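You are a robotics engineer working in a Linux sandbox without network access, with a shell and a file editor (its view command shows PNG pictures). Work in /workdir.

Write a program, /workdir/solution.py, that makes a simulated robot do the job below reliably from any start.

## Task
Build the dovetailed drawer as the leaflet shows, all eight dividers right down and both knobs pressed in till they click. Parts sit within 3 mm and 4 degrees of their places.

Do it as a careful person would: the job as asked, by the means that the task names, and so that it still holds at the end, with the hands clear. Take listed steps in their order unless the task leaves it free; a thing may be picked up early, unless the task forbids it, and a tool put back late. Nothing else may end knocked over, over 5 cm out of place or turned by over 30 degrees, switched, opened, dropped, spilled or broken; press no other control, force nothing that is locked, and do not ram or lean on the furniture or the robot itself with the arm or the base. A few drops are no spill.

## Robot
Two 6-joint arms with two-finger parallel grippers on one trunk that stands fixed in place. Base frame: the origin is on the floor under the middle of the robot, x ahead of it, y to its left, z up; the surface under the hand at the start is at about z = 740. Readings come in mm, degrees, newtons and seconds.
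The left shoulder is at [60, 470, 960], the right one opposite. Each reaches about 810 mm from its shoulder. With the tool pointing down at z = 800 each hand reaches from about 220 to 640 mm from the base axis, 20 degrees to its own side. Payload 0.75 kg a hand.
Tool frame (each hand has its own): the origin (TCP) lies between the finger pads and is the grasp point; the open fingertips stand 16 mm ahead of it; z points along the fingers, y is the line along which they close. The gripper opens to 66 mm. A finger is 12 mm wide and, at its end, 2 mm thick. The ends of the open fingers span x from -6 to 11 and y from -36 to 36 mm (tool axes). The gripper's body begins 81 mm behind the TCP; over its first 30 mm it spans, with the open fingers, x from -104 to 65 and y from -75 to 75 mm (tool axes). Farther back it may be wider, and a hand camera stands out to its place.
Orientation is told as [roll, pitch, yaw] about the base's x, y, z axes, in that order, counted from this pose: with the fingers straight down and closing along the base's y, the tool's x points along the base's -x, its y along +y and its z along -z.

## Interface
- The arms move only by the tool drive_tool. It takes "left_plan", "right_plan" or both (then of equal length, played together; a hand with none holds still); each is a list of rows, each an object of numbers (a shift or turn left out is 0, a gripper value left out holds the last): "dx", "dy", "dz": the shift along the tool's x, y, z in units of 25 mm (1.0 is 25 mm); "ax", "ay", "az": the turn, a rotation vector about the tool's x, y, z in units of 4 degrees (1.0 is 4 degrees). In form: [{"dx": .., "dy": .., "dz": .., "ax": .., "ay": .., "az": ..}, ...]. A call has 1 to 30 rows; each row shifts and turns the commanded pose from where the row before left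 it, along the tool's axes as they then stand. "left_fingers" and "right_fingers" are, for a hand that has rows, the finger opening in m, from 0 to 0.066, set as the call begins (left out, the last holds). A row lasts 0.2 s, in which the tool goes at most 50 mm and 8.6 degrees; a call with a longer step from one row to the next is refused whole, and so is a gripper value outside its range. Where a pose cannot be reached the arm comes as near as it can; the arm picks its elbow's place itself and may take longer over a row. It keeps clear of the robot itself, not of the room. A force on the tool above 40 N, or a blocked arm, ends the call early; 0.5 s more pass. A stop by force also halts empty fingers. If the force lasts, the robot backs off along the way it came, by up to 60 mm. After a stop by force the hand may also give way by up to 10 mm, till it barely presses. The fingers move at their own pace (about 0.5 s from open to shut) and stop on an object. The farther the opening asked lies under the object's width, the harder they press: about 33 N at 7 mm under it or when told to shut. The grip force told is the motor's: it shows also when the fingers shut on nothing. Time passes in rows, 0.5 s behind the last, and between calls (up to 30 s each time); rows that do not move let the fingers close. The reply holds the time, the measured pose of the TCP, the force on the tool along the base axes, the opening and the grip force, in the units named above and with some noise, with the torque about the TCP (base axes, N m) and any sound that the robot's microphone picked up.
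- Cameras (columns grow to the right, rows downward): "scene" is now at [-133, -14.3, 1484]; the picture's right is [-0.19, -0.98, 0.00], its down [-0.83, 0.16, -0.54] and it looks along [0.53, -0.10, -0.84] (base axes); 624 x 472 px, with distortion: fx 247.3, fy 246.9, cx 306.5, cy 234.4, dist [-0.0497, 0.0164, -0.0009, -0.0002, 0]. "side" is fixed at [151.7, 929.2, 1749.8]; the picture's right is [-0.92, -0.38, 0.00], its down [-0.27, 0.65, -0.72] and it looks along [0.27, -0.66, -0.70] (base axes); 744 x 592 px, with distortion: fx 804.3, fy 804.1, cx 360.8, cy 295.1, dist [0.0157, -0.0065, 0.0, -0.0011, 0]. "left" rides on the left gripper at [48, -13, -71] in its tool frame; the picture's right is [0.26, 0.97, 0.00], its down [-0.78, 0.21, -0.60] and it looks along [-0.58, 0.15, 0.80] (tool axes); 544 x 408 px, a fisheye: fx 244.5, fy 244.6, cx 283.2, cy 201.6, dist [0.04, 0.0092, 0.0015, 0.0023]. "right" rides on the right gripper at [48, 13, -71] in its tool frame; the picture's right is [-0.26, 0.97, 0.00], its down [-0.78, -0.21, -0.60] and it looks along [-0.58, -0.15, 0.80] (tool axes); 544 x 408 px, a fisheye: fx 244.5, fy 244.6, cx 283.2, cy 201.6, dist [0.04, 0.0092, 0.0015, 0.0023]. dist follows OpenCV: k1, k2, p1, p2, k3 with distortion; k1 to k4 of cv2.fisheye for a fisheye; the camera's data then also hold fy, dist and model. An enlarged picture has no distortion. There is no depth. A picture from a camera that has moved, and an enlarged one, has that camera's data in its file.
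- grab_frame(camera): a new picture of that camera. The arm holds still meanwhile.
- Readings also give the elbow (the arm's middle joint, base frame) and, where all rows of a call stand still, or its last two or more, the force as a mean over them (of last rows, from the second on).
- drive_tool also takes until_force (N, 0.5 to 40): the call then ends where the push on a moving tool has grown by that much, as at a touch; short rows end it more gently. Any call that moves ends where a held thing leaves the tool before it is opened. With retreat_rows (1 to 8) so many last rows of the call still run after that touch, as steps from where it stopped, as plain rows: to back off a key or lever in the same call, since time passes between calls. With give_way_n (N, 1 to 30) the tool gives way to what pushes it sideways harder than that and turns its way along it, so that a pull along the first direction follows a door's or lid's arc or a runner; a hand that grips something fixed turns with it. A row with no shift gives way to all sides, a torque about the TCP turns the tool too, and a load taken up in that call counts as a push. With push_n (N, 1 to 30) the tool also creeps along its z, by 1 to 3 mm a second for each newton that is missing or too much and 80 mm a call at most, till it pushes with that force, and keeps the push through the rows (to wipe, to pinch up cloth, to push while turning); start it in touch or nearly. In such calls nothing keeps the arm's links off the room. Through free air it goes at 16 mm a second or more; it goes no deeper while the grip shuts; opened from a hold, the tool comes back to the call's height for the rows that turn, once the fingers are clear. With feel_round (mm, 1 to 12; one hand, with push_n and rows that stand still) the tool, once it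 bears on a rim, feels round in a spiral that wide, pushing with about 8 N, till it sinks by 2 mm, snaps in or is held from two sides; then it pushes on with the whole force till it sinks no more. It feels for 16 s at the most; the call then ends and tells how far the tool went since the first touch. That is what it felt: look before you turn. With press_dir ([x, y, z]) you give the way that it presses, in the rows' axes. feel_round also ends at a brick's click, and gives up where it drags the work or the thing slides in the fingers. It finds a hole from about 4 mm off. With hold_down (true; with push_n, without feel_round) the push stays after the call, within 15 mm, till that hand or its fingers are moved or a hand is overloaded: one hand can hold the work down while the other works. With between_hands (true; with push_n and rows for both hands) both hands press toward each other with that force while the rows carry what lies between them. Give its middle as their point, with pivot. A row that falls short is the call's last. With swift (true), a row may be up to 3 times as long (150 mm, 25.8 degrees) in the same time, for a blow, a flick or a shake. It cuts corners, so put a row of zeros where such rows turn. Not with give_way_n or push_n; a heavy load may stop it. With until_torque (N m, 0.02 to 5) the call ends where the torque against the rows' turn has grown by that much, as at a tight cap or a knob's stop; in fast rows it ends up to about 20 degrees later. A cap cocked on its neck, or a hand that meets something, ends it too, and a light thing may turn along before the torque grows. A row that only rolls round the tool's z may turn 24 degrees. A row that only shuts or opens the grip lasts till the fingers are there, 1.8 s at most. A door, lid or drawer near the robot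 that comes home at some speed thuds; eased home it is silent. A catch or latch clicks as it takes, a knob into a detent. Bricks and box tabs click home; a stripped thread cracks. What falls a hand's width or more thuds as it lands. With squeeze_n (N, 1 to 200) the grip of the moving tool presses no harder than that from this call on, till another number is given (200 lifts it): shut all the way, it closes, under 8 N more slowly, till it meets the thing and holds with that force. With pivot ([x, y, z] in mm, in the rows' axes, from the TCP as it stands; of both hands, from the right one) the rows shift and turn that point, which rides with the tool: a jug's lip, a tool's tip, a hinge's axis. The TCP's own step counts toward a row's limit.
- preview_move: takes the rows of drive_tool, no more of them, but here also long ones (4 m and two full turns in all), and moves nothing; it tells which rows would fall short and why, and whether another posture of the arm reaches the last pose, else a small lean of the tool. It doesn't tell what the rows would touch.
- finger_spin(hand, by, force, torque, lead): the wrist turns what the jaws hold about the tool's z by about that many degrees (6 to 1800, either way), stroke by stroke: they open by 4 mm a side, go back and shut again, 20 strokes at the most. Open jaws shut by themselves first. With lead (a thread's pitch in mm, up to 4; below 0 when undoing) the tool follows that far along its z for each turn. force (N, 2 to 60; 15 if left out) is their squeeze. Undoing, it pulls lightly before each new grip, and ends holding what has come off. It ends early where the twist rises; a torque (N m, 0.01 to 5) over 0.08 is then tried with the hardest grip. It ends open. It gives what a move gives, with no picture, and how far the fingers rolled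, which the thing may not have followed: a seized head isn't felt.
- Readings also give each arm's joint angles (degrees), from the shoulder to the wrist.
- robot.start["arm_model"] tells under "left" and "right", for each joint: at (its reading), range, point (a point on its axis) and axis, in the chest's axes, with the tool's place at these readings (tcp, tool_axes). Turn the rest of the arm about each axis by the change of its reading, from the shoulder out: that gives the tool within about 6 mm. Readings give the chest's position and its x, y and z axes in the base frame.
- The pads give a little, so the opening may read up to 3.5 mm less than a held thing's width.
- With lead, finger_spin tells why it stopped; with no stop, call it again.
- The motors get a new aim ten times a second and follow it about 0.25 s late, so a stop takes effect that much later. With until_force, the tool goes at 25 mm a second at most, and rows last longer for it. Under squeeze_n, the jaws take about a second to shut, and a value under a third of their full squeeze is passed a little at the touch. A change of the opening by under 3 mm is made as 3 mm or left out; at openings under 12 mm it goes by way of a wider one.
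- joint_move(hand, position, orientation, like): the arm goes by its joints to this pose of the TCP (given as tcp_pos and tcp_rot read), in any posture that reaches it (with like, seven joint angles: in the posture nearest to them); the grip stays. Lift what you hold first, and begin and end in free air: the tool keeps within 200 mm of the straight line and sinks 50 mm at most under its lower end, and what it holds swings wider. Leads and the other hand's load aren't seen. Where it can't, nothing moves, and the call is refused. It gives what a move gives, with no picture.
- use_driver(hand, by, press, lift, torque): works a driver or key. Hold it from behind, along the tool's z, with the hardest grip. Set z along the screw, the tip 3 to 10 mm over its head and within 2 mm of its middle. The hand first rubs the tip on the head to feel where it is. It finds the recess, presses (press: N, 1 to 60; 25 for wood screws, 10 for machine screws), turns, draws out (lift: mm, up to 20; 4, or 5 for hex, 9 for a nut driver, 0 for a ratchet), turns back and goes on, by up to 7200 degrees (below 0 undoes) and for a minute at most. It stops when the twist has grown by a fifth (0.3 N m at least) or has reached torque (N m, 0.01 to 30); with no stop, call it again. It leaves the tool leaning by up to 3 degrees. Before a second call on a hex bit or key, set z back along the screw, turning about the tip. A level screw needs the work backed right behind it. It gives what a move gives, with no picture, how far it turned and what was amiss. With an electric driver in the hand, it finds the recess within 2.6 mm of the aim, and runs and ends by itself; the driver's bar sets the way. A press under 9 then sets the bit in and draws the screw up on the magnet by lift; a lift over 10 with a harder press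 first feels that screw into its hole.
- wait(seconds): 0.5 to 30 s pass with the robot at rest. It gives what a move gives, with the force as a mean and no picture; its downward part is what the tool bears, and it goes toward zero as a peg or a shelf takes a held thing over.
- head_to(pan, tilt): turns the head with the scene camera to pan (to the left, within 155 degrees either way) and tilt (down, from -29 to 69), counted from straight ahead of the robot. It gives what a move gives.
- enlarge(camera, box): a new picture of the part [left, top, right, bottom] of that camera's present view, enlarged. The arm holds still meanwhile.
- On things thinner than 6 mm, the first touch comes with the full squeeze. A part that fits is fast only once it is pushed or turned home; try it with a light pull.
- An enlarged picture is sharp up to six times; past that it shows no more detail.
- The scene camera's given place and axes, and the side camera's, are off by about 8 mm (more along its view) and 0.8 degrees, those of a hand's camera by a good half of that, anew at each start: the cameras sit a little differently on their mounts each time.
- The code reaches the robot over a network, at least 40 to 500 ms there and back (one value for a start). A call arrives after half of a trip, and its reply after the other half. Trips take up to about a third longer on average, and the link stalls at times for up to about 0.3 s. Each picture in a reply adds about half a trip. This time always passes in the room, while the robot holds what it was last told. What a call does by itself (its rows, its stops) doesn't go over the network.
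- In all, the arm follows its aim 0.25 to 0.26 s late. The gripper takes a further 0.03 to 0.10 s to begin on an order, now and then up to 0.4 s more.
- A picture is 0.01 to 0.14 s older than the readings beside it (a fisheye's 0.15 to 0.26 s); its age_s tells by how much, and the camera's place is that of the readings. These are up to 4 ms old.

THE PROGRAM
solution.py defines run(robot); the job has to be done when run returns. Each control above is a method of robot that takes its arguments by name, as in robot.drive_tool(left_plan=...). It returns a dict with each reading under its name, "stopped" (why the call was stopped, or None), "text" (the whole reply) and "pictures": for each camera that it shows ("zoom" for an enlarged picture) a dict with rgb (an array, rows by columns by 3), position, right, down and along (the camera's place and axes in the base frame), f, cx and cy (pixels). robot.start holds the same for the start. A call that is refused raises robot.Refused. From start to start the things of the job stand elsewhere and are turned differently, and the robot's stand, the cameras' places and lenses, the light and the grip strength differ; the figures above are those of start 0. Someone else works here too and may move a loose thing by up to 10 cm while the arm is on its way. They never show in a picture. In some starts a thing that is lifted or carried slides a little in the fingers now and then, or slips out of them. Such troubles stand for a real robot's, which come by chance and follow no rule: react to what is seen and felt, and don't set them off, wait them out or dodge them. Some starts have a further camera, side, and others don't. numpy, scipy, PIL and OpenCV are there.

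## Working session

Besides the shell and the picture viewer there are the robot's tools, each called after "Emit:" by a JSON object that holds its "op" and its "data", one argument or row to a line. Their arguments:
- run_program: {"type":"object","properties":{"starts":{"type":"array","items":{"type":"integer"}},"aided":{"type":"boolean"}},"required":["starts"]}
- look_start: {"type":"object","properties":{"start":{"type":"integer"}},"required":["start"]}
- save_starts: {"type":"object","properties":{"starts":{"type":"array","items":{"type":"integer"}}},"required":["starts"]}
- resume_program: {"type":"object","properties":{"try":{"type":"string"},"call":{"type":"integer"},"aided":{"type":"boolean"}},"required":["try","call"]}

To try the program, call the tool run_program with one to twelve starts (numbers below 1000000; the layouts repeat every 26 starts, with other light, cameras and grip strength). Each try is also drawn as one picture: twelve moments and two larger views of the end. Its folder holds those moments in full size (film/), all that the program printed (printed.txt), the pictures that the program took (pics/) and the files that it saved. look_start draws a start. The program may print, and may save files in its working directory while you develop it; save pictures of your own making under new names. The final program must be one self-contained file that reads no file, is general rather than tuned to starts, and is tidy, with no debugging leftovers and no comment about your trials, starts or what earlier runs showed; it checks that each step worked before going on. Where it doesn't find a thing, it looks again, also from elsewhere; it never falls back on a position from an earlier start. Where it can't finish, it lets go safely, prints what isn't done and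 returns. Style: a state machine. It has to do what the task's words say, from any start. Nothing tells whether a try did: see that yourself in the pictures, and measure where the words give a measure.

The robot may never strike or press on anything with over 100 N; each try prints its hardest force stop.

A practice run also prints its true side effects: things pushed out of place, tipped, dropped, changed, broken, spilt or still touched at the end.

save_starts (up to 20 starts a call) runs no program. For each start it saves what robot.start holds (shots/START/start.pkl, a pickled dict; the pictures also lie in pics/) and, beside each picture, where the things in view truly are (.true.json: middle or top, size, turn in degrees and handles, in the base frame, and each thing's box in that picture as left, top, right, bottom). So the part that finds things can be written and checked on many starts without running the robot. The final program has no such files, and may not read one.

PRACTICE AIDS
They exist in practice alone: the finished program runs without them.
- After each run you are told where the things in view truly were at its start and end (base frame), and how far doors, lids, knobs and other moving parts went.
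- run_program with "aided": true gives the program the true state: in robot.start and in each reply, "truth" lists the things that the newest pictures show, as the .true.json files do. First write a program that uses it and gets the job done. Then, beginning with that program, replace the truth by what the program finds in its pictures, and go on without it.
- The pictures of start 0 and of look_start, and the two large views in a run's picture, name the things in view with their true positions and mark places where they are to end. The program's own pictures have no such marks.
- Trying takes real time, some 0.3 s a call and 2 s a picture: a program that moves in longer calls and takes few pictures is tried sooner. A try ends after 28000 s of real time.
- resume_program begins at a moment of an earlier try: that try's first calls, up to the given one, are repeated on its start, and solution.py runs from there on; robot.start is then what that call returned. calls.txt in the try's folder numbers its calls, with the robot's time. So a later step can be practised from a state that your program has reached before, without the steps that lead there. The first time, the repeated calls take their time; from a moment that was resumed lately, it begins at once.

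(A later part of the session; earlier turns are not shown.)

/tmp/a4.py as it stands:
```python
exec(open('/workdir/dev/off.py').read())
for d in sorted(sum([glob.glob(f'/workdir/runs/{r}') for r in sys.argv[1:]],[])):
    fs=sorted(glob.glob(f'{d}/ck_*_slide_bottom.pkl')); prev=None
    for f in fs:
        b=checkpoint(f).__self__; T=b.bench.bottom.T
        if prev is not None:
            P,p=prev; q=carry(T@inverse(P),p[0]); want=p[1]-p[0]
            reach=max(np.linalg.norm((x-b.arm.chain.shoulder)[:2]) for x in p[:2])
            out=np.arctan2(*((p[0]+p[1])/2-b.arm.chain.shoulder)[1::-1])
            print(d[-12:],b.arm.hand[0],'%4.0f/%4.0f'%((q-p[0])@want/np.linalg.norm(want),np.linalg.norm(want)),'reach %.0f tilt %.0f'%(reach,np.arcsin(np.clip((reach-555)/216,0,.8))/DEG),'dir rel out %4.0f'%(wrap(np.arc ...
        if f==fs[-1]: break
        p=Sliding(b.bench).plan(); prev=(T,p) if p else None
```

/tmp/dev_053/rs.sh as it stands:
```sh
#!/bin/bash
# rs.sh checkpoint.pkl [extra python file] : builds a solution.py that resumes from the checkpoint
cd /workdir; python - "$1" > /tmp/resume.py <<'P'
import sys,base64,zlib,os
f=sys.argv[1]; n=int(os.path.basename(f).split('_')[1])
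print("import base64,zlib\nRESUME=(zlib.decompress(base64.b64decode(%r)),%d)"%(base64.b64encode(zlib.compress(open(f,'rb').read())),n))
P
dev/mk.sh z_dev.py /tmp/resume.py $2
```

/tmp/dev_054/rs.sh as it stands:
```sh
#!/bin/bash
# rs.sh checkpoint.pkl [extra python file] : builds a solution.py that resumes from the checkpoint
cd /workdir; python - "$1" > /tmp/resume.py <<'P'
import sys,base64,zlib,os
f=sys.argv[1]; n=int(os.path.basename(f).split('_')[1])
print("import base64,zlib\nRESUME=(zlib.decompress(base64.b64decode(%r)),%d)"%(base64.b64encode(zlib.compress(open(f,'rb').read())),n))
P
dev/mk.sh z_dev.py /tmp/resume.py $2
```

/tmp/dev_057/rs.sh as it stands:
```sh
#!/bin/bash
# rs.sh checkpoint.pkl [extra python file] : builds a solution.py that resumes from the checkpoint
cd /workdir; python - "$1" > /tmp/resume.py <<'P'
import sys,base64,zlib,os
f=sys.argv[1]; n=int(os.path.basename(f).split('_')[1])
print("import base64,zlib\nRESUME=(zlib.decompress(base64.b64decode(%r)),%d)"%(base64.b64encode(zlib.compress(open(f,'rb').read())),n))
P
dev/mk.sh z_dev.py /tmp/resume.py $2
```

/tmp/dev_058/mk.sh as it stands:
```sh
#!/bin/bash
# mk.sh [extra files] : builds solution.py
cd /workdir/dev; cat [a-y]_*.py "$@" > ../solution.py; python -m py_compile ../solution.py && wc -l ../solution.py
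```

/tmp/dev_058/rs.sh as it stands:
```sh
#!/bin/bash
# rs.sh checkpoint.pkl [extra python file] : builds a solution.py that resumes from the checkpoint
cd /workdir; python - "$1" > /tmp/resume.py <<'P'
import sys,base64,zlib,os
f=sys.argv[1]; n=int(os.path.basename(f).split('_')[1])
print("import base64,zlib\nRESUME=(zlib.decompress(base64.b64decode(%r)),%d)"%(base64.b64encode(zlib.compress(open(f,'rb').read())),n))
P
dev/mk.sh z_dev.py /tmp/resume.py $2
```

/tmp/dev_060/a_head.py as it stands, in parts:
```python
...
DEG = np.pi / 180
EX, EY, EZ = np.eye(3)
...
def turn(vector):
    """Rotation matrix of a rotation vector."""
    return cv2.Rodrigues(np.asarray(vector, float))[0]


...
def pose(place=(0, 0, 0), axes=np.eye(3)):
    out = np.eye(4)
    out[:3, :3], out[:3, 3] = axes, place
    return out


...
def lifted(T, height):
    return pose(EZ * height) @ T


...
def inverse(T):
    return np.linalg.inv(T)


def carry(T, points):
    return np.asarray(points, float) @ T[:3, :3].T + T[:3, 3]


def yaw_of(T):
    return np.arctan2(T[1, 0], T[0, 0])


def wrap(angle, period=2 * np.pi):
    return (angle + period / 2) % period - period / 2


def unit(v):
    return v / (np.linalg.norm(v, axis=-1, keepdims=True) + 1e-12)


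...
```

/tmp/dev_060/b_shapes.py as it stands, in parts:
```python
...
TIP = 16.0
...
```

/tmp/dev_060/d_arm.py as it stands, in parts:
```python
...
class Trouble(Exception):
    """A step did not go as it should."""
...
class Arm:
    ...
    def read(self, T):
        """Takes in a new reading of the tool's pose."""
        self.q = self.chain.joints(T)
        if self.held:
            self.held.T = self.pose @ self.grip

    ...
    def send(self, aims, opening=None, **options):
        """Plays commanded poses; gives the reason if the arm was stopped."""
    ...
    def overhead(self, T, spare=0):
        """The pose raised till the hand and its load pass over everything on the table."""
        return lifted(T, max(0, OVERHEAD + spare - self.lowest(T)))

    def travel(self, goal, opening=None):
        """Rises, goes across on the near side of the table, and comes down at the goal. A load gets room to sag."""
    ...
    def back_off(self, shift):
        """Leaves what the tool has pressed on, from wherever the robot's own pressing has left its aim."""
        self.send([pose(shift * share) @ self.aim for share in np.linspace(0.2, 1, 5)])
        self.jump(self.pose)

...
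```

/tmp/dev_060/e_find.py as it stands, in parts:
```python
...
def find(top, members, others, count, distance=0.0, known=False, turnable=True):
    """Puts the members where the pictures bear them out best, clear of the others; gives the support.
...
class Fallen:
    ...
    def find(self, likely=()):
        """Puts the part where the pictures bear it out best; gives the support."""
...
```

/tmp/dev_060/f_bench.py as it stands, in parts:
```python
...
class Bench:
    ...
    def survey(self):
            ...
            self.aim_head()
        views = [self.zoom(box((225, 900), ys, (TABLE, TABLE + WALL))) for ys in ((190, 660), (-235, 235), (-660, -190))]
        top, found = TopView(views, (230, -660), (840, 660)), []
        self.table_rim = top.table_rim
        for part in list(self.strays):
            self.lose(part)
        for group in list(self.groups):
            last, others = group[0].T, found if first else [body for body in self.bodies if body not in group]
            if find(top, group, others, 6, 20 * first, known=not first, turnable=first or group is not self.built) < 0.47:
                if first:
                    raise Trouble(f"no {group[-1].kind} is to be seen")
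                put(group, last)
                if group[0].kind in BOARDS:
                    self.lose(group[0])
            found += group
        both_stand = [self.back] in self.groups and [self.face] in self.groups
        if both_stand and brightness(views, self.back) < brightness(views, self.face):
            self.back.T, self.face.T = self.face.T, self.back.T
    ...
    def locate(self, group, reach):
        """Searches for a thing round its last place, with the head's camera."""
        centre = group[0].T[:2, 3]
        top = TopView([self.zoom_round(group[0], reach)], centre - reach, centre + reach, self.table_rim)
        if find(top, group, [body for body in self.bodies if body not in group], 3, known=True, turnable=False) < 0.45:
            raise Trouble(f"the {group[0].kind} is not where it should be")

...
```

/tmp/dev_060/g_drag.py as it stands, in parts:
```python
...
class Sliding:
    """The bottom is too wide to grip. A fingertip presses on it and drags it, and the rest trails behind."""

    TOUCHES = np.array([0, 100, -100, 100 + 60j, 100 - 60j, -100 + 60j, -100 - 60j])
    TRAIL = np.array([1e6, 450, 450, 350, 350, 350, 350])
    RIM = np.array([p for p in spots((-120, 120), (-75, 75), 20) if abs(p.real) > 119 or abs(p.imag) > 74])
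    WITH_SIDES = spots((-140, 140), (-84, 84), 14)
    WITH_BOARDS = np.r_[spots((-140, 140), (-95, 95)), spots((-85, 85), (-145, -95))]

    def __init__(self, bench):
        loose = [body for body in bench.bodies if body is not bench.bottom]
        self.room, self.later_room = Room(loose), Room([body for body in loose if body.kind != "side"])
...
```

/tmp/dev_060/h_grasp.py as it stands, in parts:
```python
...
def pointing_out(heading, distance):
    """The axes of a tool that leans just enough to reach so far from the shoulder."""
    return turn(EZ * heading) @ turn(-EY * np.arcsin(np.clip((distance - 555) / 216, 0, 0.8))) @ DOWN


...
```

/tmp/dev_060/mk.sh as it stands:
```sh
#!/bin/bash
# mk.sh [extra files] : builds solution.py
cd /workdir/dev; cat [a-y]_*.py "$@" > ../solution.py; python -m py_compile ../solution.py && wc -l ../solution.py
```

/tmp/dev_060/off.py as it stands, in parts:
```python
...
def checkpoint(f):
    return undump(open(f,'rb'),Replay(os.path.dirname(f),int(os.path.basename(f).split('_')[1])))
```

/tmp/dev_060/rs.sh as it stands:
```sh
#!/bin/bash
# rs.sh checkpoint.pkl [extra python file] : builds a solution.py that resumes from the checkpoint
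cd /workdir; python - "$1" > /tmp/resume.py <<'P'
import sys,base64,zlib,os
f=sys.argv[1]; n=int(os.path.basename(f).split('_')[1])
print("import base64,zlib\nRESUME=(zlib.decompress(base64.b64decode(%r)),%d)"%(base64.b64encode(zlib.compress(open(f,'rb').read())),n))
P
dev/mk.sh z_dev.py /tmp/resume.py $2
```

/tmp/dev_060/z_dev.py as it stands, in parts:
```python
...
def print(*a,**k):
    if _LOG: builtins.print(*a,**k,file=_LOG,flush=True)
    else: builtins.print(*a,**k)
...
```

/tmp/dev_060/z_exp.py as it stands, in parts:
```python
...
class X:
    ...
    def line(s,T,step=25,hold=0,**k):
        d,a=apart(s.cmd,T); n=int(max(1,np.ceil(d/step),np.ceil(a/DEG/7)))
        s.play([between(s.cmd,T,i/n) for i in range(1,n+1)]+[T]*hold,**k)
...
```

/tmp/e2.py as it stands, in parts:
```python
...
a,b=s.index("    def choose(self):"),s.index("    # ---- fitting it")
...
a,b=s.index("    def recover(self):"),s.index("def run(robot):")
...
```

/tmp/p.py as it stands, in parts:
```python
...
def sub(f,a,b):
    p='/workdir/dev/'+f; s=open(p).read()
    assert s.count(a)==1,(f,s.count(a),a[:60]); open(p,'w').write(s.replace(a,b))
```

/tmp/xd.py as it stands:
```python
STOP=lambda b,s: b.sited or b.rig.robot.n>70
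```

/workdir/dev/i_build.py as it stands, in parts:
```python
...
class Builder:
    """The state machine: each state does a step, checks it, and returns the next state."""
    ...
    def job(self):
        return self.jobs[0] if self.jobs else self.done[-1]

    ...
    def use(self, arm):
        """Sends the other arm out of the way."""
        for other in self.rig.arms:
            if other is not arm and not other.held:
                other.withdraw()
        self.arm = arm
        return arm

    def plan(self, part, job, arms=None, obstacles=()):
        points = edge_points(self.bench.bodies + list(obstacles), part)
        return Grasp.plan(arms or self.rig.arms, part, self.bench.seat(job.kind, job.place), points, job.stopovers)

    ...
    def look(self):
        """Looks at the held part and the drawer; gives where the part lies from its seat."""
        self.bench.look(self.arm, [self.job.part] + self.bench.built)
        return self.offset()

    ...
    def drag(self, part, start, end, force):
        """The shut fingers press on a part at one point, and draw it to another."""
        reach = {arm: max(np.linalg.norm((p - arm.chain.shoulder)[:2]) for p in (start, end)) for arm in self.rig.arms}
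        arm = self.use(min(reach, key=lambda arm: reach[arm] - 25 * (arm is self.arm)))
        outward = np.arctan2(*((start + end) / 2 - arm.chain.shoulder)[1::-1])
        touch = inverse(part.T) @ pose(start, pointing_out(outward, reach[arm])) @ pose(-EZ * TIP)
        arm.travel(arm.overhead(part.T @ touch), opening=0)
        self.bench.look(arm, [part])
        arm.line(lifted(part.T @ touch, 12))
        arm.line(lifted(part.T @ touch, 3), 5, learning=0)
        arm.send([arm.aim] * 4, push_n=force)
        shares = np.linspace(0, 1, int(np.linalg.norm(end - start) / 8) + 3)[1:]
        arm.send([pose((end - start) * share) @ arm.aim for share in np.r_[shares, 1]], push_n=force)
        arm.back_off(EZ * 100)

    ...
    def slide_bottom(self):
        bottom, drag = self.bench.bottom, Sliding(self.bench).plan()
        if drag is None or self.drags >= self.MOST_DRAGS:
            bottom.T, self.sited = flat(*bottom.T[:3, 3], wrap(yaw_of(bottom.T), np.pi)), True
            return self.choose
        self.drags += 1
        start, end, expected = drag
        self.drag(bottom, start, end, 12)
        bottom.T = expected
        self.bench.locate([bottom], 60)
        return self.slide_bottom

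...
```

```bash
cd /workdir; cat > /tmp/mkx.py <<'E'
import sys
open('/tmp/xe.py','w').write('''
FORCE,YAW,OPEN,STEP,TRIES=%s
def drag1(self, part, start, end, force, yaw, opening, step):
    reach = {arm: max(np.linalg.norm((p - arm.chain.shoulder)[:2]) for p in (start, end)) for arm in self.rig.arms}
    arm = self.use(min(reach, key=lambda arm: reach[arm] - 25 * (arm is self.arm)))
    outward = np.arctan2(*((start + end) / 2 - arm.chain.shoulder)[1::-1])
    touch = inverse(part.T) @ pose(start, pointing_out(outward, reach[arm]) @ turn(EZ*yaw*DEG)) @ pose(-EZ * TIP)
    arm.travel(arm.overhead(part.T @ touch), opening=opening)
    self.bench.look(arm, [part]); T0=part.T
    arm.line(lifted(part.T @ touch, 12))
    arm.line(lifted(part.T @ touch, 3), 5, learning=0)
    arm.send([arm.aim] * 4, push_n=force); p0=carry(arm.pose,EZ*TIP)
    shares = np.linspace(0, 1, int(np.linalg.norm(end - start) / step) + 3)[1:]
    arm.send([pose((end - start) * share) @ arm.aim for share in np.r_[shares, 1]], push_n=force); p1=carry(arm.pose,EZ*TIP)
    F=self.rig.reply[arm.hand+'_contact_force']
    arm.back_off(EZ * 100)
    self.bench.locate([part],60); self.bench.look(arm,[part])
    builtins.print('F',force,'yaw',yaw,'open',opening,'step',step,'tilt %%.0f'%%(np.arcsin((reach[arm]-555)/216)/DEG),'finger',p1-p0,'board',carry(part.T@inverse(T0),p0)-p0,F)
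    return T0
def drag(self, part, start, end, force):
    way=unit(end-start)*22; local=carry(inverse(part.T),start)*(0.8,0.6,1); sign=1
    for force,yaw,opening,step in TRIES:
        for sign in (1,-1):
            s=carry(part.T,local); drag1(self,part,s,s+way*sign,force,yaw,opening,step)
    raise Trouble('end')
Builder.drag=drag
STOP=lambda b,s: b.job.troubles>0
'''%sys.argv[1])
E
python /tmp/mkx.py "0,0,0,0,[(12,0,0,8),(12,90,0,8),(12,-90,0,8),(12,150,0,8),(12,0,20,8),(12,0,0,2),(25,0,0,8)]"; dev/rs.sh runs/060_start182/ck_0016_slide_bottom.pkl /tmp/xe.py
```

```text
2643 ../solution.py
```

Emit:
{"op": "resume_program", "data": {
  "try": "060_start182",
  "call": 16
}}

```text
start 182: the program ran to its end; ended at 114 s after 37 calls; force stops 0; side effects: none; picture: runs/063_start182/film.png
truly, at the start (base frame, mm): oak drawer bottom middle [594.0, -27.0, 745.0], turned -17.0 degrees; dovetailed side middle [572.0, 128.0, 768.0], turned -108.0 degrees; dovetailed side middle [576.0, -176.0, 768.0], turned 85.0 degrees; ash back board middle [518.0, 373.0, 768.0], turned -25.0 degrees; walnut face board middle [606.0, -478.0, 768.0], turned -169.0 degrees; long divider middle [526.0, 263.0, 767.0], turned 0.0 degrees; long divider middle [526.0, 228.0, 767.0], turned 0.0 degrees; long divider middle [525.0, 193.0, 767.0], turned 0.0 degrees; short divider middle [563.0, -266.0, 767.0], turned -2.0 degrees; short divider middle [562.0, -301.0, 767.0], turned -2.0 degrees; short divider middle [561.0, -336.0, 767.0], turned -2.0 degrees; short divider middle [560.0, -371.0, 767.0], turned -2.0 degrees; short divider middle [559.0, -406.0, 767.0], turned -2.0 degrees; turned knob middle [714.0, -283.0, 760.0], turned -72.0 degrees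; turned knob middle [732.0, -340.0, 760.0], turned -72.0 degrees; narrow grooved holder middle [526.0, 228.0, 749.0], turned -90.0 degrees
truly, at the end (base frame, mm): oak drawer bottom middle [595.0, -32.0, 745.0], turned -16.0 degrees; dovetailed side middle [572.0, 128.0, 768.0], turned -108.0 degrees; dovetailed side middle [576.0, -176.0, 768.0], turned 85.0 degrees; ash back board middle [518.0, 373.0, 768.0], turned -25.0 degrees; walnut face board middle [606.0, -478.0, 768.0], turned -169.0 degrees; long divider middle [526.0, 263.0, 767.0], turned 0.0 degrees; long divider middle [526.0, 228.0, 767.0], turned 0.0 degrees; long divider middle [525.0, 193.0, 767.0], turned 0.0 degrees; short divider middle [563.0, -266.0, 767.0], turned -2.0 degrees; short divider middle [562.0, -301.0, 767.0], turned -2.0 degrees; short divider middle [561.0, -336.0, 767.0], turned -2.0 degrees; short divider middle [560.0, -371.0, 767.0], turned -2.0 degrees; short divider middle [559.0, -406.0, 767.0], turned -2.0 degrees; turned knob middle [714.0, -283.0, 760.0], turned -72.0 degrees; turned knob middle [732.0, -340.0, 760.0], turned -72.0 degrees; narrow grooved holder middle [526.0, 228.0, 749.0], turned -90.0 degrees
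F 12 yaw 0 open 0 step 8 tilt 24 finger [-3.9 -0.4  0.0] board [-6.2  0.4  0.0] [12.9, -6.9, 12.4]
F 12 yaw 0 open 0 step 8 tilt 28 finger [23.0 -9.4 -0.1] board [ 9.5 -3.3 -0.0] [-16.7, 12.4, 11.9]
END real 55 left 14 [('the far side', 1)]
```

```bash
cd /workdir; tail -12 runs/063_start182/log.txt | cut -c1-220
```

```text
  move 30 l 7 miss [-0.7  0.0 -2.5  0.2  0.4  0.1] F [ 15.0 -14.0  -4.0] w 0.0 
  look 30 corr [-0.2  0.1 -0.2  0.0  0.0  0.0] sup 0.71 0.74  3s
  move 33 l 3 miss [-2.7  2.5 -3.8  0.2  0.4 -0.1] F [-3.0  3.0  4.0] w 0.0 
  move 34 l 2 miss [-0.3  0.4  0.7 -0.1 -0.0 -0.1] F [-13.0  11.0   6.0] w 0.0 
  look 39 corr [ 0.4 -0.3 -0.1 -0.0  0.0  0.0] sup 0.73 0.74  3s
  move 42 l 23 miss [-0.3 -0.2 -1.8  0.2  0.1  0.1] F [ 16.0 -16.0  -2.0] w 0.0 
  look 42 corr [ 2.3  0.6  0.2 -0.2 -0.1 -0.1] sup 0.63 0.74  3s
  move 45 l 4 miss [-0.6  1.1  1.8 -0.1 -0.1  0.1] F [ 4.0 -3.0  4.0] w 0.0 
  move 46 l 2 miss [-0.9  0.9 -0.2  0.2  0.3 -0.0] F [-14.0  12.0   5.0] w 0.0 
  look 51 FAILED the bottom is not where it should be
the far side: the bottom is not where it should be
END real 55
```

```bash
cd /workdir; python - <<'E'
s=open('/tmp/mkx.py').read()
s=s.replace("self.bench.locate([part],60); self.bench.look(arm,[part])","arm.travel(pose((-120,60,60))@arm.planned); self.bench.locate([part],60)")
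s=s.replace("    self.bench.look(arm, [part]); T0=part.T","    with suppress(Trouble): self.bench.look(arm, [part])\n    T0=part.T")
s=s.replace("way=unit(end-start)*22; local=carry(inverse(part.T),start)*(0.8,0.6,1); sign=1","way=unit(end-start)*35; local=carry(inverse(part.T),start)*(0.75,0.9,1); sign=1")
s=s.replace("s=carry(part.T,local); drag1(self,part,s,s+way*sign,force,yaw,opening,step)","s=carry(part.T,local); w=way*sign if sign>0 else home-s\n            if np.linalg.norm(w)>12: drag1(self,part,s,s+w,force,yaw,opening,step)")
s=s.replace("    for force,yaw,opening,step in TRIES:","    home=carry(part.T,local)\n    for force,yaw,opening,step in TRIES:")
open('/tmp/mkx.py','w').write(s)
E
python /tmp/mkx.py "0,0,0,0,[(12,0,0,8),(12,90,0,8),(12,-90,0,8),(12,150,0,8),(12,0,20,8),(12,0,0,2),(25,0,0,8)]"; dev/rs.sh runs/060_start182/ck_0016_slide_bottom.pkl /tmp/xe.py
```

```text
2646 ../solution.py
```

Emit:
{"op": "resume_program", "data": {
  "try": "060_start182",
  "call": 16
}}

```text
start 182: the program ran to its end; ended at 347 s after 147 calls; force stops 0; side effects: none; picture: runs/064_start182/film.png
truly, at the start (base frame, mm): oak drawer bottom middle [594.0, -27.0, 745.0], turned -17.0 degrees; dovetailed side middle [572.0, 128.0, 768.0], turned -108.0 degrees; dovetailed side middle [576.0, -176.0, 768.0], turned 85.0 degrees; ash back board middle [518.0, 373.0, 768.0], turned -25.0 degrees; walnut face board middle [606.0, -478.0, 768.0], turned -169.0 degrees; long divider middle [526.0, 263.0, 767.0], turned 0.0 degrees; long divider middle [526.0, 228.0, 767.0], turned 0.0 degrees; long divider middle [525.0, 193.0, 767.0], turned 0.0 degrees; short divider middle [563.0, -266.0, 767.0], turned -2.0 degrees; short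 divider middle [562.0, -301.0, 767.0], turned -2.0 degrees; short divider middle [561.0, -336.0, 767.0], turned -2.0 degrees; short divider middle [560.0, -371.0, 767.0], turned -2.0 degrees; short divider middle [559.0, -406.0, 767.0], turned -2.0 degrees; turned knob middle [714.0, -283.0, 760.0], turned -72.0 degrees; turned knob middle [732.0, -340.0, 760.0], turned -72.0 degrees; narrow grooved holder middle [526.0, 228.0, 749.0], turned -90.0 degrees
truly, at the end (base frame, mm): oak drawer bottom middle [584.0, -31.0, 745.0], turned -13.0 degrees; dovetailed side middle [572.0, 128.0, 768.0], turned -108.0 degrees; dovetailed side middle [576.0, -176.0, 768.0], turned 85.0 degrees; ash back board middle [518.0, 373.0, 768.0], turned -25.0 degrees; walnut face board middle [606.0, -478.0, 768.0], turned -169.0 degrees; long divider middle [526.0, 263.0, 767.0], turned 0.0 degrees; long divider middle [526.0, 228.0, 767.0], turned 0.0 degrees; long divider middle [525.0, 193.0, 767.0], turned 0.0 degrees; short divider middle [563.0, -266.0, 767.0], turned -2.0 degrees; short divider middle [562.0, -301.0, 767.0], turned -2.0 degrees; short divider middle [561.0, -336.0, 767.0], turned -2.0 degrees; short divider middle [560.0, -371.0, 767.0], turned -2.0 degrees; short divider middle [559.0, -406.0, 767.0], turned -2.0 degrees; turned knob middle [714.0, -283.0, 760.0], turned -72.0 degrees; turned knob middle [732.0, -340.0, 760.0], turned -72.0 degrees; narrow grooved holder middle [526.0, 228.0, 749.0], turned -90.0 degrees
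F 12 yaw 0 open 0 step 8 tilt 23 finger [-12.0   0.4   0.3] board [-10.7   1.9   0.0] [15.1, -7.5, 14.5]
F 12 yaw 90 open 0 step 8 tilt 20 finger [-13.1   0.1   0.2] board [-12.3   1.6   0.0] [17.5, -8.7, 14.1]
F 12 yaw 90 open 0 step 8 tilt 23 finger [ 21.7 -11.3  -0.2] board [10.6 -3.0  0.0] [-16.9, 11.1, 12.5]
F 12 yaw -90 open 0 step 8 tilt 20 finger [-13.6   0.3  -0.1] board [-7.9  1.7  0.0] [16.7, -8.0, 15.4]
F 12 yaw -90 open 0 step 8 tilt 23 finger [ 22.3 -10.6  -0.4] board [ 6.2 -0.0 -0.0] [-16.3, 11.8, 13.5]
F 12 yaw 150 open 0 step 8 tilt 18 finger [-14.5   2.0   0.2] board [-12.1   2.9  -0.0] [13.1, -5.1, 15.1]
F 12 yaw 150 open 0 step 8 tilt 23 finger [ 30.8 -13.2   0.1] board [16.1 -3.5 -0.0] [-16.0, 11.6, 12.7]
F 12 yaw 0 open 20 step 8 tilt 19 finger [-13.9   1.3   0.6] board [-13.5   2.6  -0.0] [16.5, -8.5, 15.0]
F 12 yaw 0 open 20 step 8 tilt 23 finger [ 30.1 -12.6  -0.3] board [13.3 -4.2  0.0] [-16.6, 12.0, 12.4]
F 12 yaw 0 open 0 step 2 tilt 19 finger [-10.4  -0.7   0.5] board [-9.2  1.2  0.0] [17.5, -10.2, 16.1]
F 12 yaw 0 open 0 step 2 tilt 23 finger [ 28.5 -12.9  -0.0] board [ 2.9  0.3  0.0] [-17.9, 11.3, 13.6]
F 25 yaw 0 open 0 step 8 tilt 16 finger [-3.7 -1.1  0.2] board [-19.3   3.1   0.0] [17.7, -6.3, 26.3]
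F 25 yaw 0 open 0 step 8 tilt 23 finger [ 54.2 -26.1   0.0] board [ 35.0 -13.8   0.0] [-20.8, 14.2, 24.6]
END real 226 left 14 [('the far side', 1)]
```

```bash
cd /workdir; cat > /tmp/mkx.py <<'E'
import sys
open('/tmp/xe.py','w').write('''
TRIES=%s
def drag1(self, part, start, end, force, step):
    reach = {arm: max(np.linalg.norm((p - arm.chain.shoulder)[:2]) for p in (start, end)) for arm in self.rig.arms}
    arm = self.use(self.rig.left)
    outward = np.arctan2(*((start + end) / 2 - arm.chain.shoulder)[1::-1])
    touch = inverse(part.T) @ pose(start, pointing_out(outward, REACHED)) @ pose(-EZ * TIP)
    arm.travel(arm.overhead(part.T @ touch), opening=0)
    with suppress(Trouble): self.bench.look(arm, [part])
    T0=part.T
    arm.line(lifted(part.T @ touch, 12))
    arm.line(lifted(part.T @ touch, 3), 5, learning=0)
    arm.send([arm.aim] * 4, push_n=force); p0=carry(arm.pose,EZ*TIP)
    shares = np.linspace(0, 1, int(np.linalg.norm(end - start) / step) + 3)[1:]
    st=arm.send([pose((end - start) * share) @ arm.aim for share in np.r_[shares, 1]], push_n=force); p1=carry(arm.pose,EZ*TIP)
    F=self.rig.reply[arm.hand+'_contact_force']
    arm.back_off(EZ * 100)
    arm.travel(pose((-60,100,60))@arm.planned); self.bench.locate([part],90)
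    builtins.print('F',force,'step',step,'want',(end-start)[:2],'finger',p1-p0,'board',(carry(part.T@inverse(T0),p0)-p0)[:2],F,st)
def drag(self, part, start, end, force):
    global REACHED
    way=unit(end-start)*70; local=carry(inverse(part.T),start)*(0.55,0.8,1)
    home=carry(part.T,local); REACHED=660
    for force,step in TRIES:
        s=carry(part.T,local); drag1(self,part,s,s+way,force,step)
        s=carry(part.T,local)
        if np.linalg.norm(home-s)>25: drag1(self,part,s,s+(home-s)*1.3,25,16)
    raise Trouble('end')
Builder.drag=drag
STOP=lambda b,s: b.job.troubles>0
'''%sys.argv[1])
E
python /tmp/mkx.py "[(12,8),(12,25),(20,8),(20,25),(28,8),(6,8)]"; dev/rs.sh runs/060_start182/ck_0016_slide_bottom.pkl /tmp/xe.py
```

```text
2646 ../solution.py
```

Emit:
{"op": "resume_program", "data": {
  "try": "060_start182",
  "call": 16
}}

```text
start 182: the program ran to its end; ended at 280 s after 122 calls; force stops 0; side effects: none; picture: runs/065_start182/film.png
truly, at the start (base frame, mm): oak drawer bottom middle [594.0, -27.0, 745.0], turned -17.0 degrees; dovetailed side middle [572.0, 128.0, 768.0], turned -108.0 degrees; dovetailed side middle [576.0, -176.0, 768.0], turned 85.0 degrees; ash back board middle [518.0, 373.0, 768.0], turned -25.0 degrees; walnut face board middle [606.0, -478.0, 768.0], turned -169.0 degrees; long divider middle [526.0, 263.0, 767.0], turned 0.0 degrees; long divider middle [526.0, 228.0, 767.0], turned 0.0 degrees; long divider middle [525.0, 193.0, 767.0], turned 0.0 degrees; short divider middle [563.0, -266.0, 767.0], turned -2.0 degrees; short divider middle [562.0, -301.0, 767.0], turned -2.0 degrees; short divider middle [561.0, -336.0, 767.0], turned -2.0 degrees; short divider middle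 [560.0, -371.0, 767.0], turned -2.0 degrees; short divider middle [559.0, -406.0, 767.0], turned -2.0 degrees; turned knob middle [714.0, -283.0, 760.0], turned -72.0 degrees; turned knob middle [732.0, -340.0, 760.0], turned -72.0 degrees; narrow grooved holder middle [526.0, 228.0, 749.0], turned -90.0 degrees
truly, at the end (base frame, mm): oak drawer bottom middle [597.0, -44.0, 745.0], turned -17.0 degrees; dovetailed side middle [572.0, 128.0, 768.0], turned -108.0 degrees; dovetailed side middle [576.0, -176.0, 768.0], turned 85.0 degrees; ash back board middle [518.0, 373.0, 768.0], turned -25.0 degrees; walnut face board middle [606.0, -478.0, 768.0], turned -169.0 degrees; long divider middle [526.0, 263.0, 767.0], turned 0.0 degrees; long divider middle [526.0, 228.0, 767.0], turned 0.0 degrees; long divider middle [525.0, 193.0, 767.0], turned 0.0 degrees; short divider middle [563.0, -266.0, 767.0], turned -2.0 degrees; short divider middle [562.0, -301.0, 767.0], turned -2.0 degrees; short divider middle [561.0, -336.0, 767.0], turned -2.0 degrees; short divider middle [560.0, -371.0, 767.0], turned -2.0 degrees; short divider middle [559.0, -406.0, 767.0], turned -2.0 degrees; turned knob middle [714.0, -283.0, 760.0], turned -72.0 degrees; turned knob middle [732.0, -340.0, 760.0], turned -72.0 degrees; narrow grooved holder middle [526.0, 228.0, 749.0], turned -90.0 degrees
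F 12 step 8 want [-69.6   7.7] finger [-37.3  -5.2   0.3] board [-24.9  -3.1] [16.3, -8.3, 15.9] None
F 25 step 16 want [ 33.0   3.8] finger [ 36.3 -14.7  -0.2] board [ 34.5 -13.2] [-20.5, 12.9, 19.5] None
F 12 step 25 want [-69.6   7.7] finger [-44.5   0.3   0.2] board [-44.3   0.9] [12.8, -6.4, 14.2] None
F 25 step 16 want [ 48.9  19.6] finger [54.7 -3.4  0.1] board [47.5 -2.0] [-21.2, 12.2, 20.0] None
F 20 step 8 want [-69.6   7.7] finger [-20.0  -4.5   0.3] board [-23.5  -1.7] [16.4, -1.9, 23.9] None
F 20 step 25 want [-69.6   7.7] finger [-36.8  -2.6   0.2] board [-41.5  -4.4] [16.0, -6.4, 19.8] None
F 25 step 16 want [ 76.2  29.2] finger [ 77.3   2.9   0.1] board [ 73.0   0.9] [-20.8, 10.1, 19.9] out of reach
F 28 step 8 want [-69.6   7.7] finger [-4.5 -5.6  0.3] board [-24.8  -8.0] [9.2, 7.7, 30.4] None
F 25 step 16 want [ 13.6  37.6] finger [ 15.1   7.2   0.2] board [ 11.0  12.2] [-19.2, 8.5, 21.5] None
F 6 step 8 want [-69.6   7.7] finger [-45.7  -1.0   0.0] board [-19.5  -0.2] [15.4, -8.8, 11.5] None
F 25 step 16 want [ 27.3  20.8] finger [29.9 -1.9  0.3] board [25.2 -0.8] [-19.8, 12.0, 20.3] None
END real 205 left 14 [('the far side', 1)]
```

```bash
cd /workdir; exec 2>&1; python - <<'E'
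exec(open('/tmp/p.py').read())
sub('i_build.py',"shares = np.linspace(0, 1, int(np.linalg.norm(end - start) / 8) + 3)[1:]\n        arm.send([pose((end - start) * share) @ arm.aim for share in np.r_[shares, 1]], push_n=force)",
"shares = np.linspace(0, 1, int(np.linalg.norm(end - start) / 24) + 2)[1:]\n        arm.send([pose((end - start) * share) @ arm.aim for share in np.r_[shares, 1]], push_n=force)")
E
cat /tmp/p.py; dev/mk.sh z_dev.py /tmp/xd.py
```

```text
import sys
def sub(f,a,b):
    p='/workdir/dev/'+f; s=open(p).read()
    assert s.count(a)==1,(f,s.count(a),a[:60]); open(p,'w').write(s.replace(a,b))
2615 ../solution.py
```

Emit:
{"op": "run_program", "data": {
  "starts": [164,182]
}}

```text
start 164: the program ran to its end; ended at 120 s after 59 calls; force stops 0; side effects: none; picture: runs/066_start164/film.png
truly, at the start (base frame, mm): oak drawer bottom middle [523.0, -77.0, 745.0], turned 132.0 degrees; dovetailed side middle [509.0, 109.0, 768.0], turned -89.0 degrees; dovetailed side middle [576.0, -258.0, 768.0], turned 90.0 degrees; ash back board middle [596.0, 302.0, 768.0], turned 7.0 degrees; walnut face board middle [563.0, -541.0, 768.0], turned 176.0 degrees; long divider middle [464.0, 225.0, 767.0], turned -2.0 degrees; long divider middle [462.0, 190.0, 767.0], turned -2.0 degrees; long divider middle [461.0, 155.0, 767.0], turned -2.0 degrees; short divider middle [465.0, -323.0, 767.0], turned -1.0 degrees; short divider middle [465.0, -358.0, 767.0], turned -1.0 degrees; short divider middle [464.0, -393.0, 767.0], turned -1.0 degrees; short divider middle [463.0, -428.0, 767.0], turned -1.0 degrees; short divider middle [463.0, -463.0, 767.0], turned -1.0 degrees; turned knob middle [599.0, -391.0, 760.0],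 turned -95.0 degrees; turned knob middle [593.0, -451.0, 760.0], turned -95.0 degrees; narrow grooved holder middle [462.0, 190.0, 749.0], turned -92.0 degrees
truly, at the end (base frame, mm): oak drawer bottom middle [392.0, -5.0, 745.0], turned 178.0 degrees; dovetailed side middle [509.0, 109.0, 768.0], turned -89.0 degrees; dovetailed side middle [576.0, -258.0, 768.0], turned 90.0 degrees; ash back board middle [596.0, 302.0, 768.0], turned 7.0 degrees; walnut face board middle [563.0, -541.0, 768.0], turned 176.0 degrees; long divider middle [464.0, 225.0, 767.0], turned -2.0 degrees; long divider middle [462.0, 190.0, 767.0], turned -2.0 degrees; long divider middle [461.0, 155.0, 767.0], turned -2.0 degrees; short divider middle [465.0, -323.0, 767.0], turned -1.0 degrees; short divider middle [465.0, -358.0, 767.0], turned -1.0 degrees; short divider middle [464.0, -393.0, 767.0], turned -1.0 degrees; short divider middle [463.0, -428.0, 767.0], turned -1.0 degrees; short divider middle [463.0, -463.0, 767.0], turned -1.0 degrees; turned knob middle [599.0, -391.0, 760.0], turned -95.0 degrees; turned knob middle [593.0, -451.0, 760.0], turned -95.0 degrees; narrow grooved holder middle [462.0, 190.0, 749.0], turned -92.0 degrees
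END real 113 left 14 []

start 182: the program ran to its end; ended at 141 s after 63 calls; force stops 0; side effects: none; picture: runs/066_start182/film.png
truly, at the start (base frame, mm): oak drawer bottom middle [594.0, -27.0, 745.0], turned -17.0 degrees; dovetailed side middle [572.0, 128.0, 768.0], turned -108.0 degrees; dovetailed side middle [576.0, -176.0, 768.0], turned 85.0 degrees; ash back board middle [518.0, 373.0, 768.0], turned -25.0 degrees; walnut face board middle [606.0, -478.0, 768.0], turned -169.0 degrees; long divider middle [526.0, 263.0, 767.0], turned 0.0 degrees; long divider middle [526.0, 228.0, 767.0], turned 0.0 degrees; long divider middle [525.0, 193.0, 767.0], turned 0.0 degrees; short divider middle [563.0, -266.0, 767.0], turned -2.0 degrees; short divider middle [562.0, -301.0, 767.0], turned -2.0 degrees; short divider middle [561.0, -336.0, 767.0], turned -2.0 degrees; short divider middle [560.0, -371.0, 767.0], turned -2.0 degrees; short divider middle [559.0, -406.0, 767.0], turned -2.0 degrees; turned knob middle [714.0, -283.0, 760.0], turned -72.0 degrees; turned knob middle [732.0, -340.0, 760.0], turned -72.0 degrees; narrow grooved holder middle [526.0, 228.0, 749.0], turned -90.0 degrees
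truly, at the end (base frame, mm): oak drawer bottom middle [394.0, 11.0, 745.0], turned -1.0 degrees; dovetailed side middle [572.0, 128.0, 768.0], turned -108.0 degrees; dovetailed side middle [576.0, -176.0, 768.0], turned 85.0 degrees; ash back board middle [518.0, 373.0, 768.0], turned -25.0 degrees; walnut face board middle [606.0, -478.0, 768.0], turned -169.0 degrees; long divider middle [526.0, 263.0, 767.0], turned 0.0 degrees; long divider middle [526.0, 228.0, 767.0], turned 0.0 degrees; long divider middle [525.0, 193.0, 767.0], turned 0.0 degrees; short divider middle [563.0, -266.0, 767.0], turned -2.0 degrees; short divider middle [562.0, -301.0, 767.0], turned -2.0 degrees; short divider middle [561.0, -336.0, 767.0], turned -2.0 degrees; short divider middle [560.0, -371.0, 767.0], turned -2.0 degrees; short divider middle [559.0, -406.0, 767.0], turned -2.0 degrees; turned knob middle [714.0, -283.0, 760.0], turned -72.0 degrees; turned knob middle [732.0, -340.0, 760.0], turned -72.0 degrees; narrow grooved holder middle [526.0, 228.0, 749.0], turned -90.0 degrees
END real 128 left 14 [('the far side', 1)]
```

```bash
cd /workdir; python /tmp/a4.py '066_*'; grep -v "^  move" runs/066_start182/log.txt | cut -c1-170 | tail -22
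```

```text
066_start164 l  155/ 198 reach 620 tilt 17 dir rel out -112 touch [-100.00   60.00] dir in board -117 [ 502.00   36.00] [311.00 -14.00]
066_start164 r  117/ 147 reach 611 tilt 15 dir rel out   35 touch [100.00 -60.00] dir in board  100 [ 474.00 -207.00] [519.00 -66.00]
066_start164 r   28/  54 reach 635 tilt 22 dir rel out   90 touch [ 100.00    0.00] dir in board  142 [525.00 -38.00] [487.00  -1.00]
066_start164 l   15/  22 reach 484 tilt 0 dir rel out -129 touch [-100.00   60.00] dir in board  175 [ 312.00   56.00] [ 290.00   60.00]
066_start182 l -110/ 230 reach 614 tilt 16 dir rel out -137 touch [-100.00   60.00] dir in board -170 [ 515.00   57.00] [ 287.00   82.00]
066_start182 l   37/ 128 reach 587 tilt 8 dir rel out -120 touch [ 100.00    0.00] dir in board    6 [ 417.00    4.00] [289.00  -0.00]
066_start182 l   63/  93 reach 634 tilt 21 dir rel out -139 touch [ 0.00 -0.00] dir in board   -7 [480.00  -5.00] [ 388.00   11.00]
066_start182 l   27/  32 reach 478 tilt 0 dir rel out -124 touch [100.00 -60.00] dir in board    1 [ 321.00   70.00] [ 289.00   71.00]
[0] begin the far side t=0 real=0
[2] survey the far side t=5 real=4
[7] calibrate the far side t=6 real=20
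  look 8 corr [10.7  4.2  0.1  1.6 -0.3  3.3] sup 0.71  2s
  look 10 corr [-1.0 -0.4 -0.7  0.3  0.4  0.1] sup 0.76  2s
  look 13 corr [13.3  4.5 -0.7 -4.5 -3.4  0.5] sup 0.71  2s
  look 15 corr [-1.1 -0.1 -1.3 -1.5  1.1 -0.2] sup 0.76  2s
[16] slide_bottom the far side t=43 real=45
  look 18 corr [-0.1  0.1 -0.9  0.0  0.3 -0.3] sup 0.72 0.74  3s
the far side: the bottom is not where it should be
[27] recover the far side t=70 real=65
[29] survey the far side t=74 real=67
[33] choose the far side t=80 real=81
[33] slide_bottom the far side t=80 real=81
  look 34 corr [-0.9  0.4  0.2 -0.0  0.0 -0.0] sup 0.68 0.74  3s
[43] slide_bottom the far side t=108 real=100
  look 44 corr [-0.3 -0.3 -0.1 -0.1 -0.0 -0.1] sup 0.73 0.75  3s
[53] slide_bottom the far side t=125 real=114
  look 54 corr [-0.1  0.9 -0.3  0.2 -0.0  0.0] sup 0.69 0.67  3s
[63] slide_bottom the far side t=140 real=127
END real 128
```

```bash
cd /workdir; cat > /tmp/mkx.py <<'E'
import sys
open('/tmp/xe.py','w').write('''
TRIES=%s
def drag1(self, part, start, end, force, step, say=True):
    arm = self.use(self.rig.left)
    reach = max(np.linalg.norm((p - arm.chain.shoulder)[:2]) for p in (start, end))
    outward = np.arctan2(*((start + end) / 2 - arm.chain.shoulder)[1::-1])
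    touch = inverse(part.T) @ pose(start, pointing_out(outward, reach)) @ pose(-EZ * TIP)
    arm.travel(arm.overhead(part.T @ touch), opening=0)
    with suppress(Trouble): self.bench.look(arm, [part])
    T0=part.T
    arm.line(lifted(part.T @ touch, 12))
    arm.line(lifted(part.T @ touch, 3), 5, learning=0)
    arm.send([arm.aim] * 4, push_n=force); p0=carry(arm.pose,EZ*TIP)
    shares = np.linspace(0, 1, int(np.linalg.norm(end - start) / step) + 2)[1:]
    st=arm.send([pose((end - start) * share) @ arm.aim for share in np.r_[shares, 1]], push_n=force); p1=carry(arm.pose,EZ*TIP)
    F=self.rig.reply[arm.hand+'_contact_force']
    arm.back_off(EZ * 100)
    arm.travel(pose((-60,100,60))@arm.planned); part.T=pose((end-start)/2)@part.T; self.bench.locate([part],120)
    builtins.print('' if say else '   back','F',force,'step',step,'touch',carry(inverse(T0),start)[:2],'want',(end-start)[:2],'finger',p1-p0,'board',(carry(part.T@inverse(T0),p0)-p0)[:2],F,st)
def drag(self, part, start, end, force):
    way=unit(end-start)*170; local=carry(inverse(part.T),start); H=part.T
    for force,step,kx,ky in TRIES:
        s=carry(part.T,local*(kx,ky,1)); drag1(self,part,s,s+way,force,step)
        back=local*(0.6,0.6,1); s=carry(part.T,back); home=carry(H,back)
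        if np.linalg.norm(home-s)>25: drag1(self,part,s,home+(0,15,0),20,24,False)
    raise Trouble('end')
Builder.drag=drag
STOP=lambda b,s: b.job.troubles>0
'''%sys.argv[1])
E
python /tmp/mkx.py "[(12,40,1,1),(18,24,1,1),(18,40,1,1),(12,24,.8,.75),(18,24,.8,.75),(18,40,.8,.75),(24,24,.8,.75)]"; dev/rs.sh runs/060_start182/ck_0016_slide_bottom.pkl /tmp/xe.py
```

```text
2644 ../solution.py
```

Emit:
{"op": "resume_program", "data": {
  "try": "060_start182",
  "call": 16
}}

```text
start 182: the program ran to its end; ended at 334 s after 155 calls; force stops 1, the hardest at 40 N; side effects: none; picture: runs/067_start182/film.png
truly, at the start (base frame, mm): oak drawer bottom middle [594.0, -27.0, 745.0], turned -17.0 degrees; dovetailed side middle [572.0, 128.0, 768.0], turned -108.0 degrees; dovetailed side middle [576.0, -176.0, 768.0], turned 85.0 degrees; ash back board middle [518.0, 373.0, 768.0], turned -25.0 degrees; walnut face board middle [606.0, -478.0, 768.0], turned -169.0 degrees; long divider middle [526.0, 263.0, 767.0], turned 0.0 degrees; long divider middle [526.0, 228.0, 767.0], turned 0.0 degrees; long divider middle [525.0, 193.0, 767.0], turned 0.0 degrees; short divider middle [563.0, -266.0, 767.0], turned -2.0 degrees; short divider middle [562.0, -301.0, 767.0], turned -2.0 degrees; short divider middle [561.0, -336.0, 767.0], turned -2.0 degrees; short divider middle [560.0, -371.0, 767.0], turned -2.0 degrees; short divider middle [559.0, -406.0, 767.0], turned -2.0 degrees; turned knob middle [714.0, -283.0, 760.0], turned -72.0 degrees; turned knob middle [732.0, -340.0, 760.0], turned -72.0 degrees; narrow grooved holder middle [526.0, 228.0, 749.0], turned -90.0 degrees
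truly, at the end (base frame, mm): oak drawer bottom middle [598.0, 9.0, 745.0], turned 18.0 degrees; dovetailed side middle [574.0, 137.0, 768.0], turned -102.0 degrees; dovetailed side middle [576.0, -176.0, 768.0], turned 85.0 degrees; ash back board middle [518.0, 373.0, 768.0], turned -25.0 degrees; walnut face board middle [606.0, -478.0, 768.0], turned -169.0 degrees; long divider middle [526.0, 263.0, 767.0], turned 0.0 degrees; long divider middle [526.0, 228.0, 767.0], turned 0.0 degrees; long divider middle [525.0, 193.0, 767.0], turned 0.0 degrees; short divider middle [563.0, -266.0, 767.0], turned -2.0 degrees; short divider middle [562.0, -301.0, 767.0], turned -2.0 degrees; short divider middle [561.0, -336.0, 767.0], turned -2.0 degrees; short divider middle [560.0, -371.0, 767.0], turned -2.0 degrees; short divider middle [559.0, -406.0, 767.0], turned -2.0 degrees; turned knob middle [714.0, -283.0, 760.0], turned -72.0 degrees; turned knob middle [732.0, -340.0, 760.0], turned -72.0 degrees; narrow grooved holder middle [526.0, 228.0, 749.0], turned -90.0 degrees
 F 12 step 40 touch [-99.6  59.7] want [-169.0   18.7] finger [-141.9   13.4  -10.0] board [-58.7   5.0] [18.4, -4.8, 14.0] None
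   back F 20 step 24 touch [-59.4  36.0] want [ 54.9   5.3] finger [53.2 -6.5 -0.1] board [44.6 -4.9] [-17.4, 11.4, 16.2] None
 F 18 step 24 touch [-98.7  60.0] want [-169.0   18.7] finger [-140.7    0.7    1.5] board [-144.0   13.8] [18.5, -9.6, 27.9] None
   back F 20 step 24 touch [-60.0  36.1] want [150.7 -12.4] finger [149.2 -20.1  -0.3] board [127.5 -17.2] [-17.7, 11.4, 14.0] None
 F 18 step 40 touch [-98.7  60.0] want [-169.0   18.7] finger [-143.9    5.1    0.3] board [-139.6   12.8] [17.7, -12.0, 24.6] None
   back F 20 step 24 touch [-60.0  35.9] want [161.4 -13.7] finger [158.5 -22.2   0.6] board [138.8 -20.3] [-17.3, 12.2, 14.1] None
 F 12 step 24 touch [-79.2  45.0] want [-169.0   18.7] finger [-143.0    2.9    0.1] board [-141.5    9.5] [16.0, -9.6, 21.7] None
   back F 20 step 24 touch [-60.0  36.0] want [164.9  -3.4] finger [163.4 -13.7   0.3] board [142.6 -11.5] [-17.5, 12.0, 15.0] None
 F 18 step 24 touch [-79.3  45.0] want [-169.0   18.7] finger [-136.4   -0.2    0.3] board [-144.8    8.4] [19.6, -11.3, 27.0] None
   back F 20 step 24 touch [-60.2  35.9] want [167.5  -0.9] finger [165.5 -12.2   0.2] board [145.8 -10.6] [-17.2, 10.6, 15.2] None
 F 18 step 40 touch [-78.9  44.9] want [-169.0   18.7] finger [-135.0    0.6    0.5] board [-142.4   10.8] [18.3, -10.9, 26.0] None
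   back F 20 step 24 touch [-60.0  36.0] want [165.3  -2.1] finger [162.9 -12.9   0.4] board [140.9 -14.1] [-17.5, 11.2, 14.4] None
 F 24 step 24 touch [-78.7  44.6] want [-169.0   18.7] finger [-117.8   -4.2    2.7] board [-115.2   -9.6] [-7.5, 9.9, 1.5] stopped in row 9 (left hand): the force on the tool passed its limit at 40 N (the readings are from after the stop); the commanded pose is now the measured one
   back F 20 step 24 touch [-59.7  35.8] want [ 141.4   21.0] finger [ 140.1    7.8    0.5] board [ 125.0    6.2] [-17.3, 12.0, 15.6] None
END real 202 left 14 [('the far side', 1)]
```

```bash
cd /workdir; exec 2>&1; python - <<'E'
exec(open('/tmp/p.py').read())
sub('i_build.py',"self.drag(bottom, start, end, 12)","self.drag(bottom, start, end, 15)")
sub('i_build.py','"""The shut fingers press on a part at one point, and draw it to another."""','"""The shut fingers press on a part at one point, and draw it to another; briskly, since fingertips creep."""')
sub('g_drag.py',"np.array([0, 100, -100, 100 + 60j, 100 - 60j, -100 + 60j, -100 - 60j])","np.array([0, 92, -92, 92 + 54j, 92 - 54j, -92 + 54j, -92 - 54j])")
sub('f_bench.py',"""            if find(top, group, others, 6, 20 * first, known=not first, turnable=first or group is not self.built) < 0.47:
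""","""            known = not first and group != [self.bottom]
            if find(top, group, others, 6, 20 * first, known, turnable=first or group is not self.built) < 0.47:
""")
E
cat > /tmp/a4.py <<'E'
exec(open('/workdir/dev/off.py').read())
for d in sorted(sum([glob.glob(f'/workdir/runs/{r}') for r in sys.argv[1:]],[])):
    fs=sorted(glob.glob(f'{d}/ck_*_slide_bottom.pkl')); prev=None
    for f in fs:
        b=checkpoint(f).__self__; T=b.bench.bottom.T
        if prev is not None:
            P,p=prev; q=carry(T@inverse(P),p[0]); want=p[1]-p[0]
            reach=max(np.linalg.norm((x-b.arm.chain.shoulder)[:2]) for x in p[:2])
            out=np.arctan2(*((p[0]+p[1])/2-b.arm.chain.shoulder)[1::-1])
            print(d[-12:],b.arm.hand[0],'%4.0f/%4.0f'%((q-p[0])@want/np.linalg.norm(want),np.linalg.norm(want)),'reach %.0f'%reach,'dir %4.0f'%(wrap(np.arctan2(want[1],want[0])-out)/DEG),'touch',carry(inverse(P),p[0])[:2].round(),'turn %.1f/%.1f'%(wrap(yaw_of(T)-yaw_of(P),np.pi)/DEG,wrap(yaw_of(p[2])-yaw_of(P))/DEG))
        if f==fs[-1]: break
        p=Sliding(b.bench).plan(); prev=(T,p) if p else None
E
dev/mk.sh z_dev.py /tmp/xd.py
```

```text
2616 ../solution.py
```

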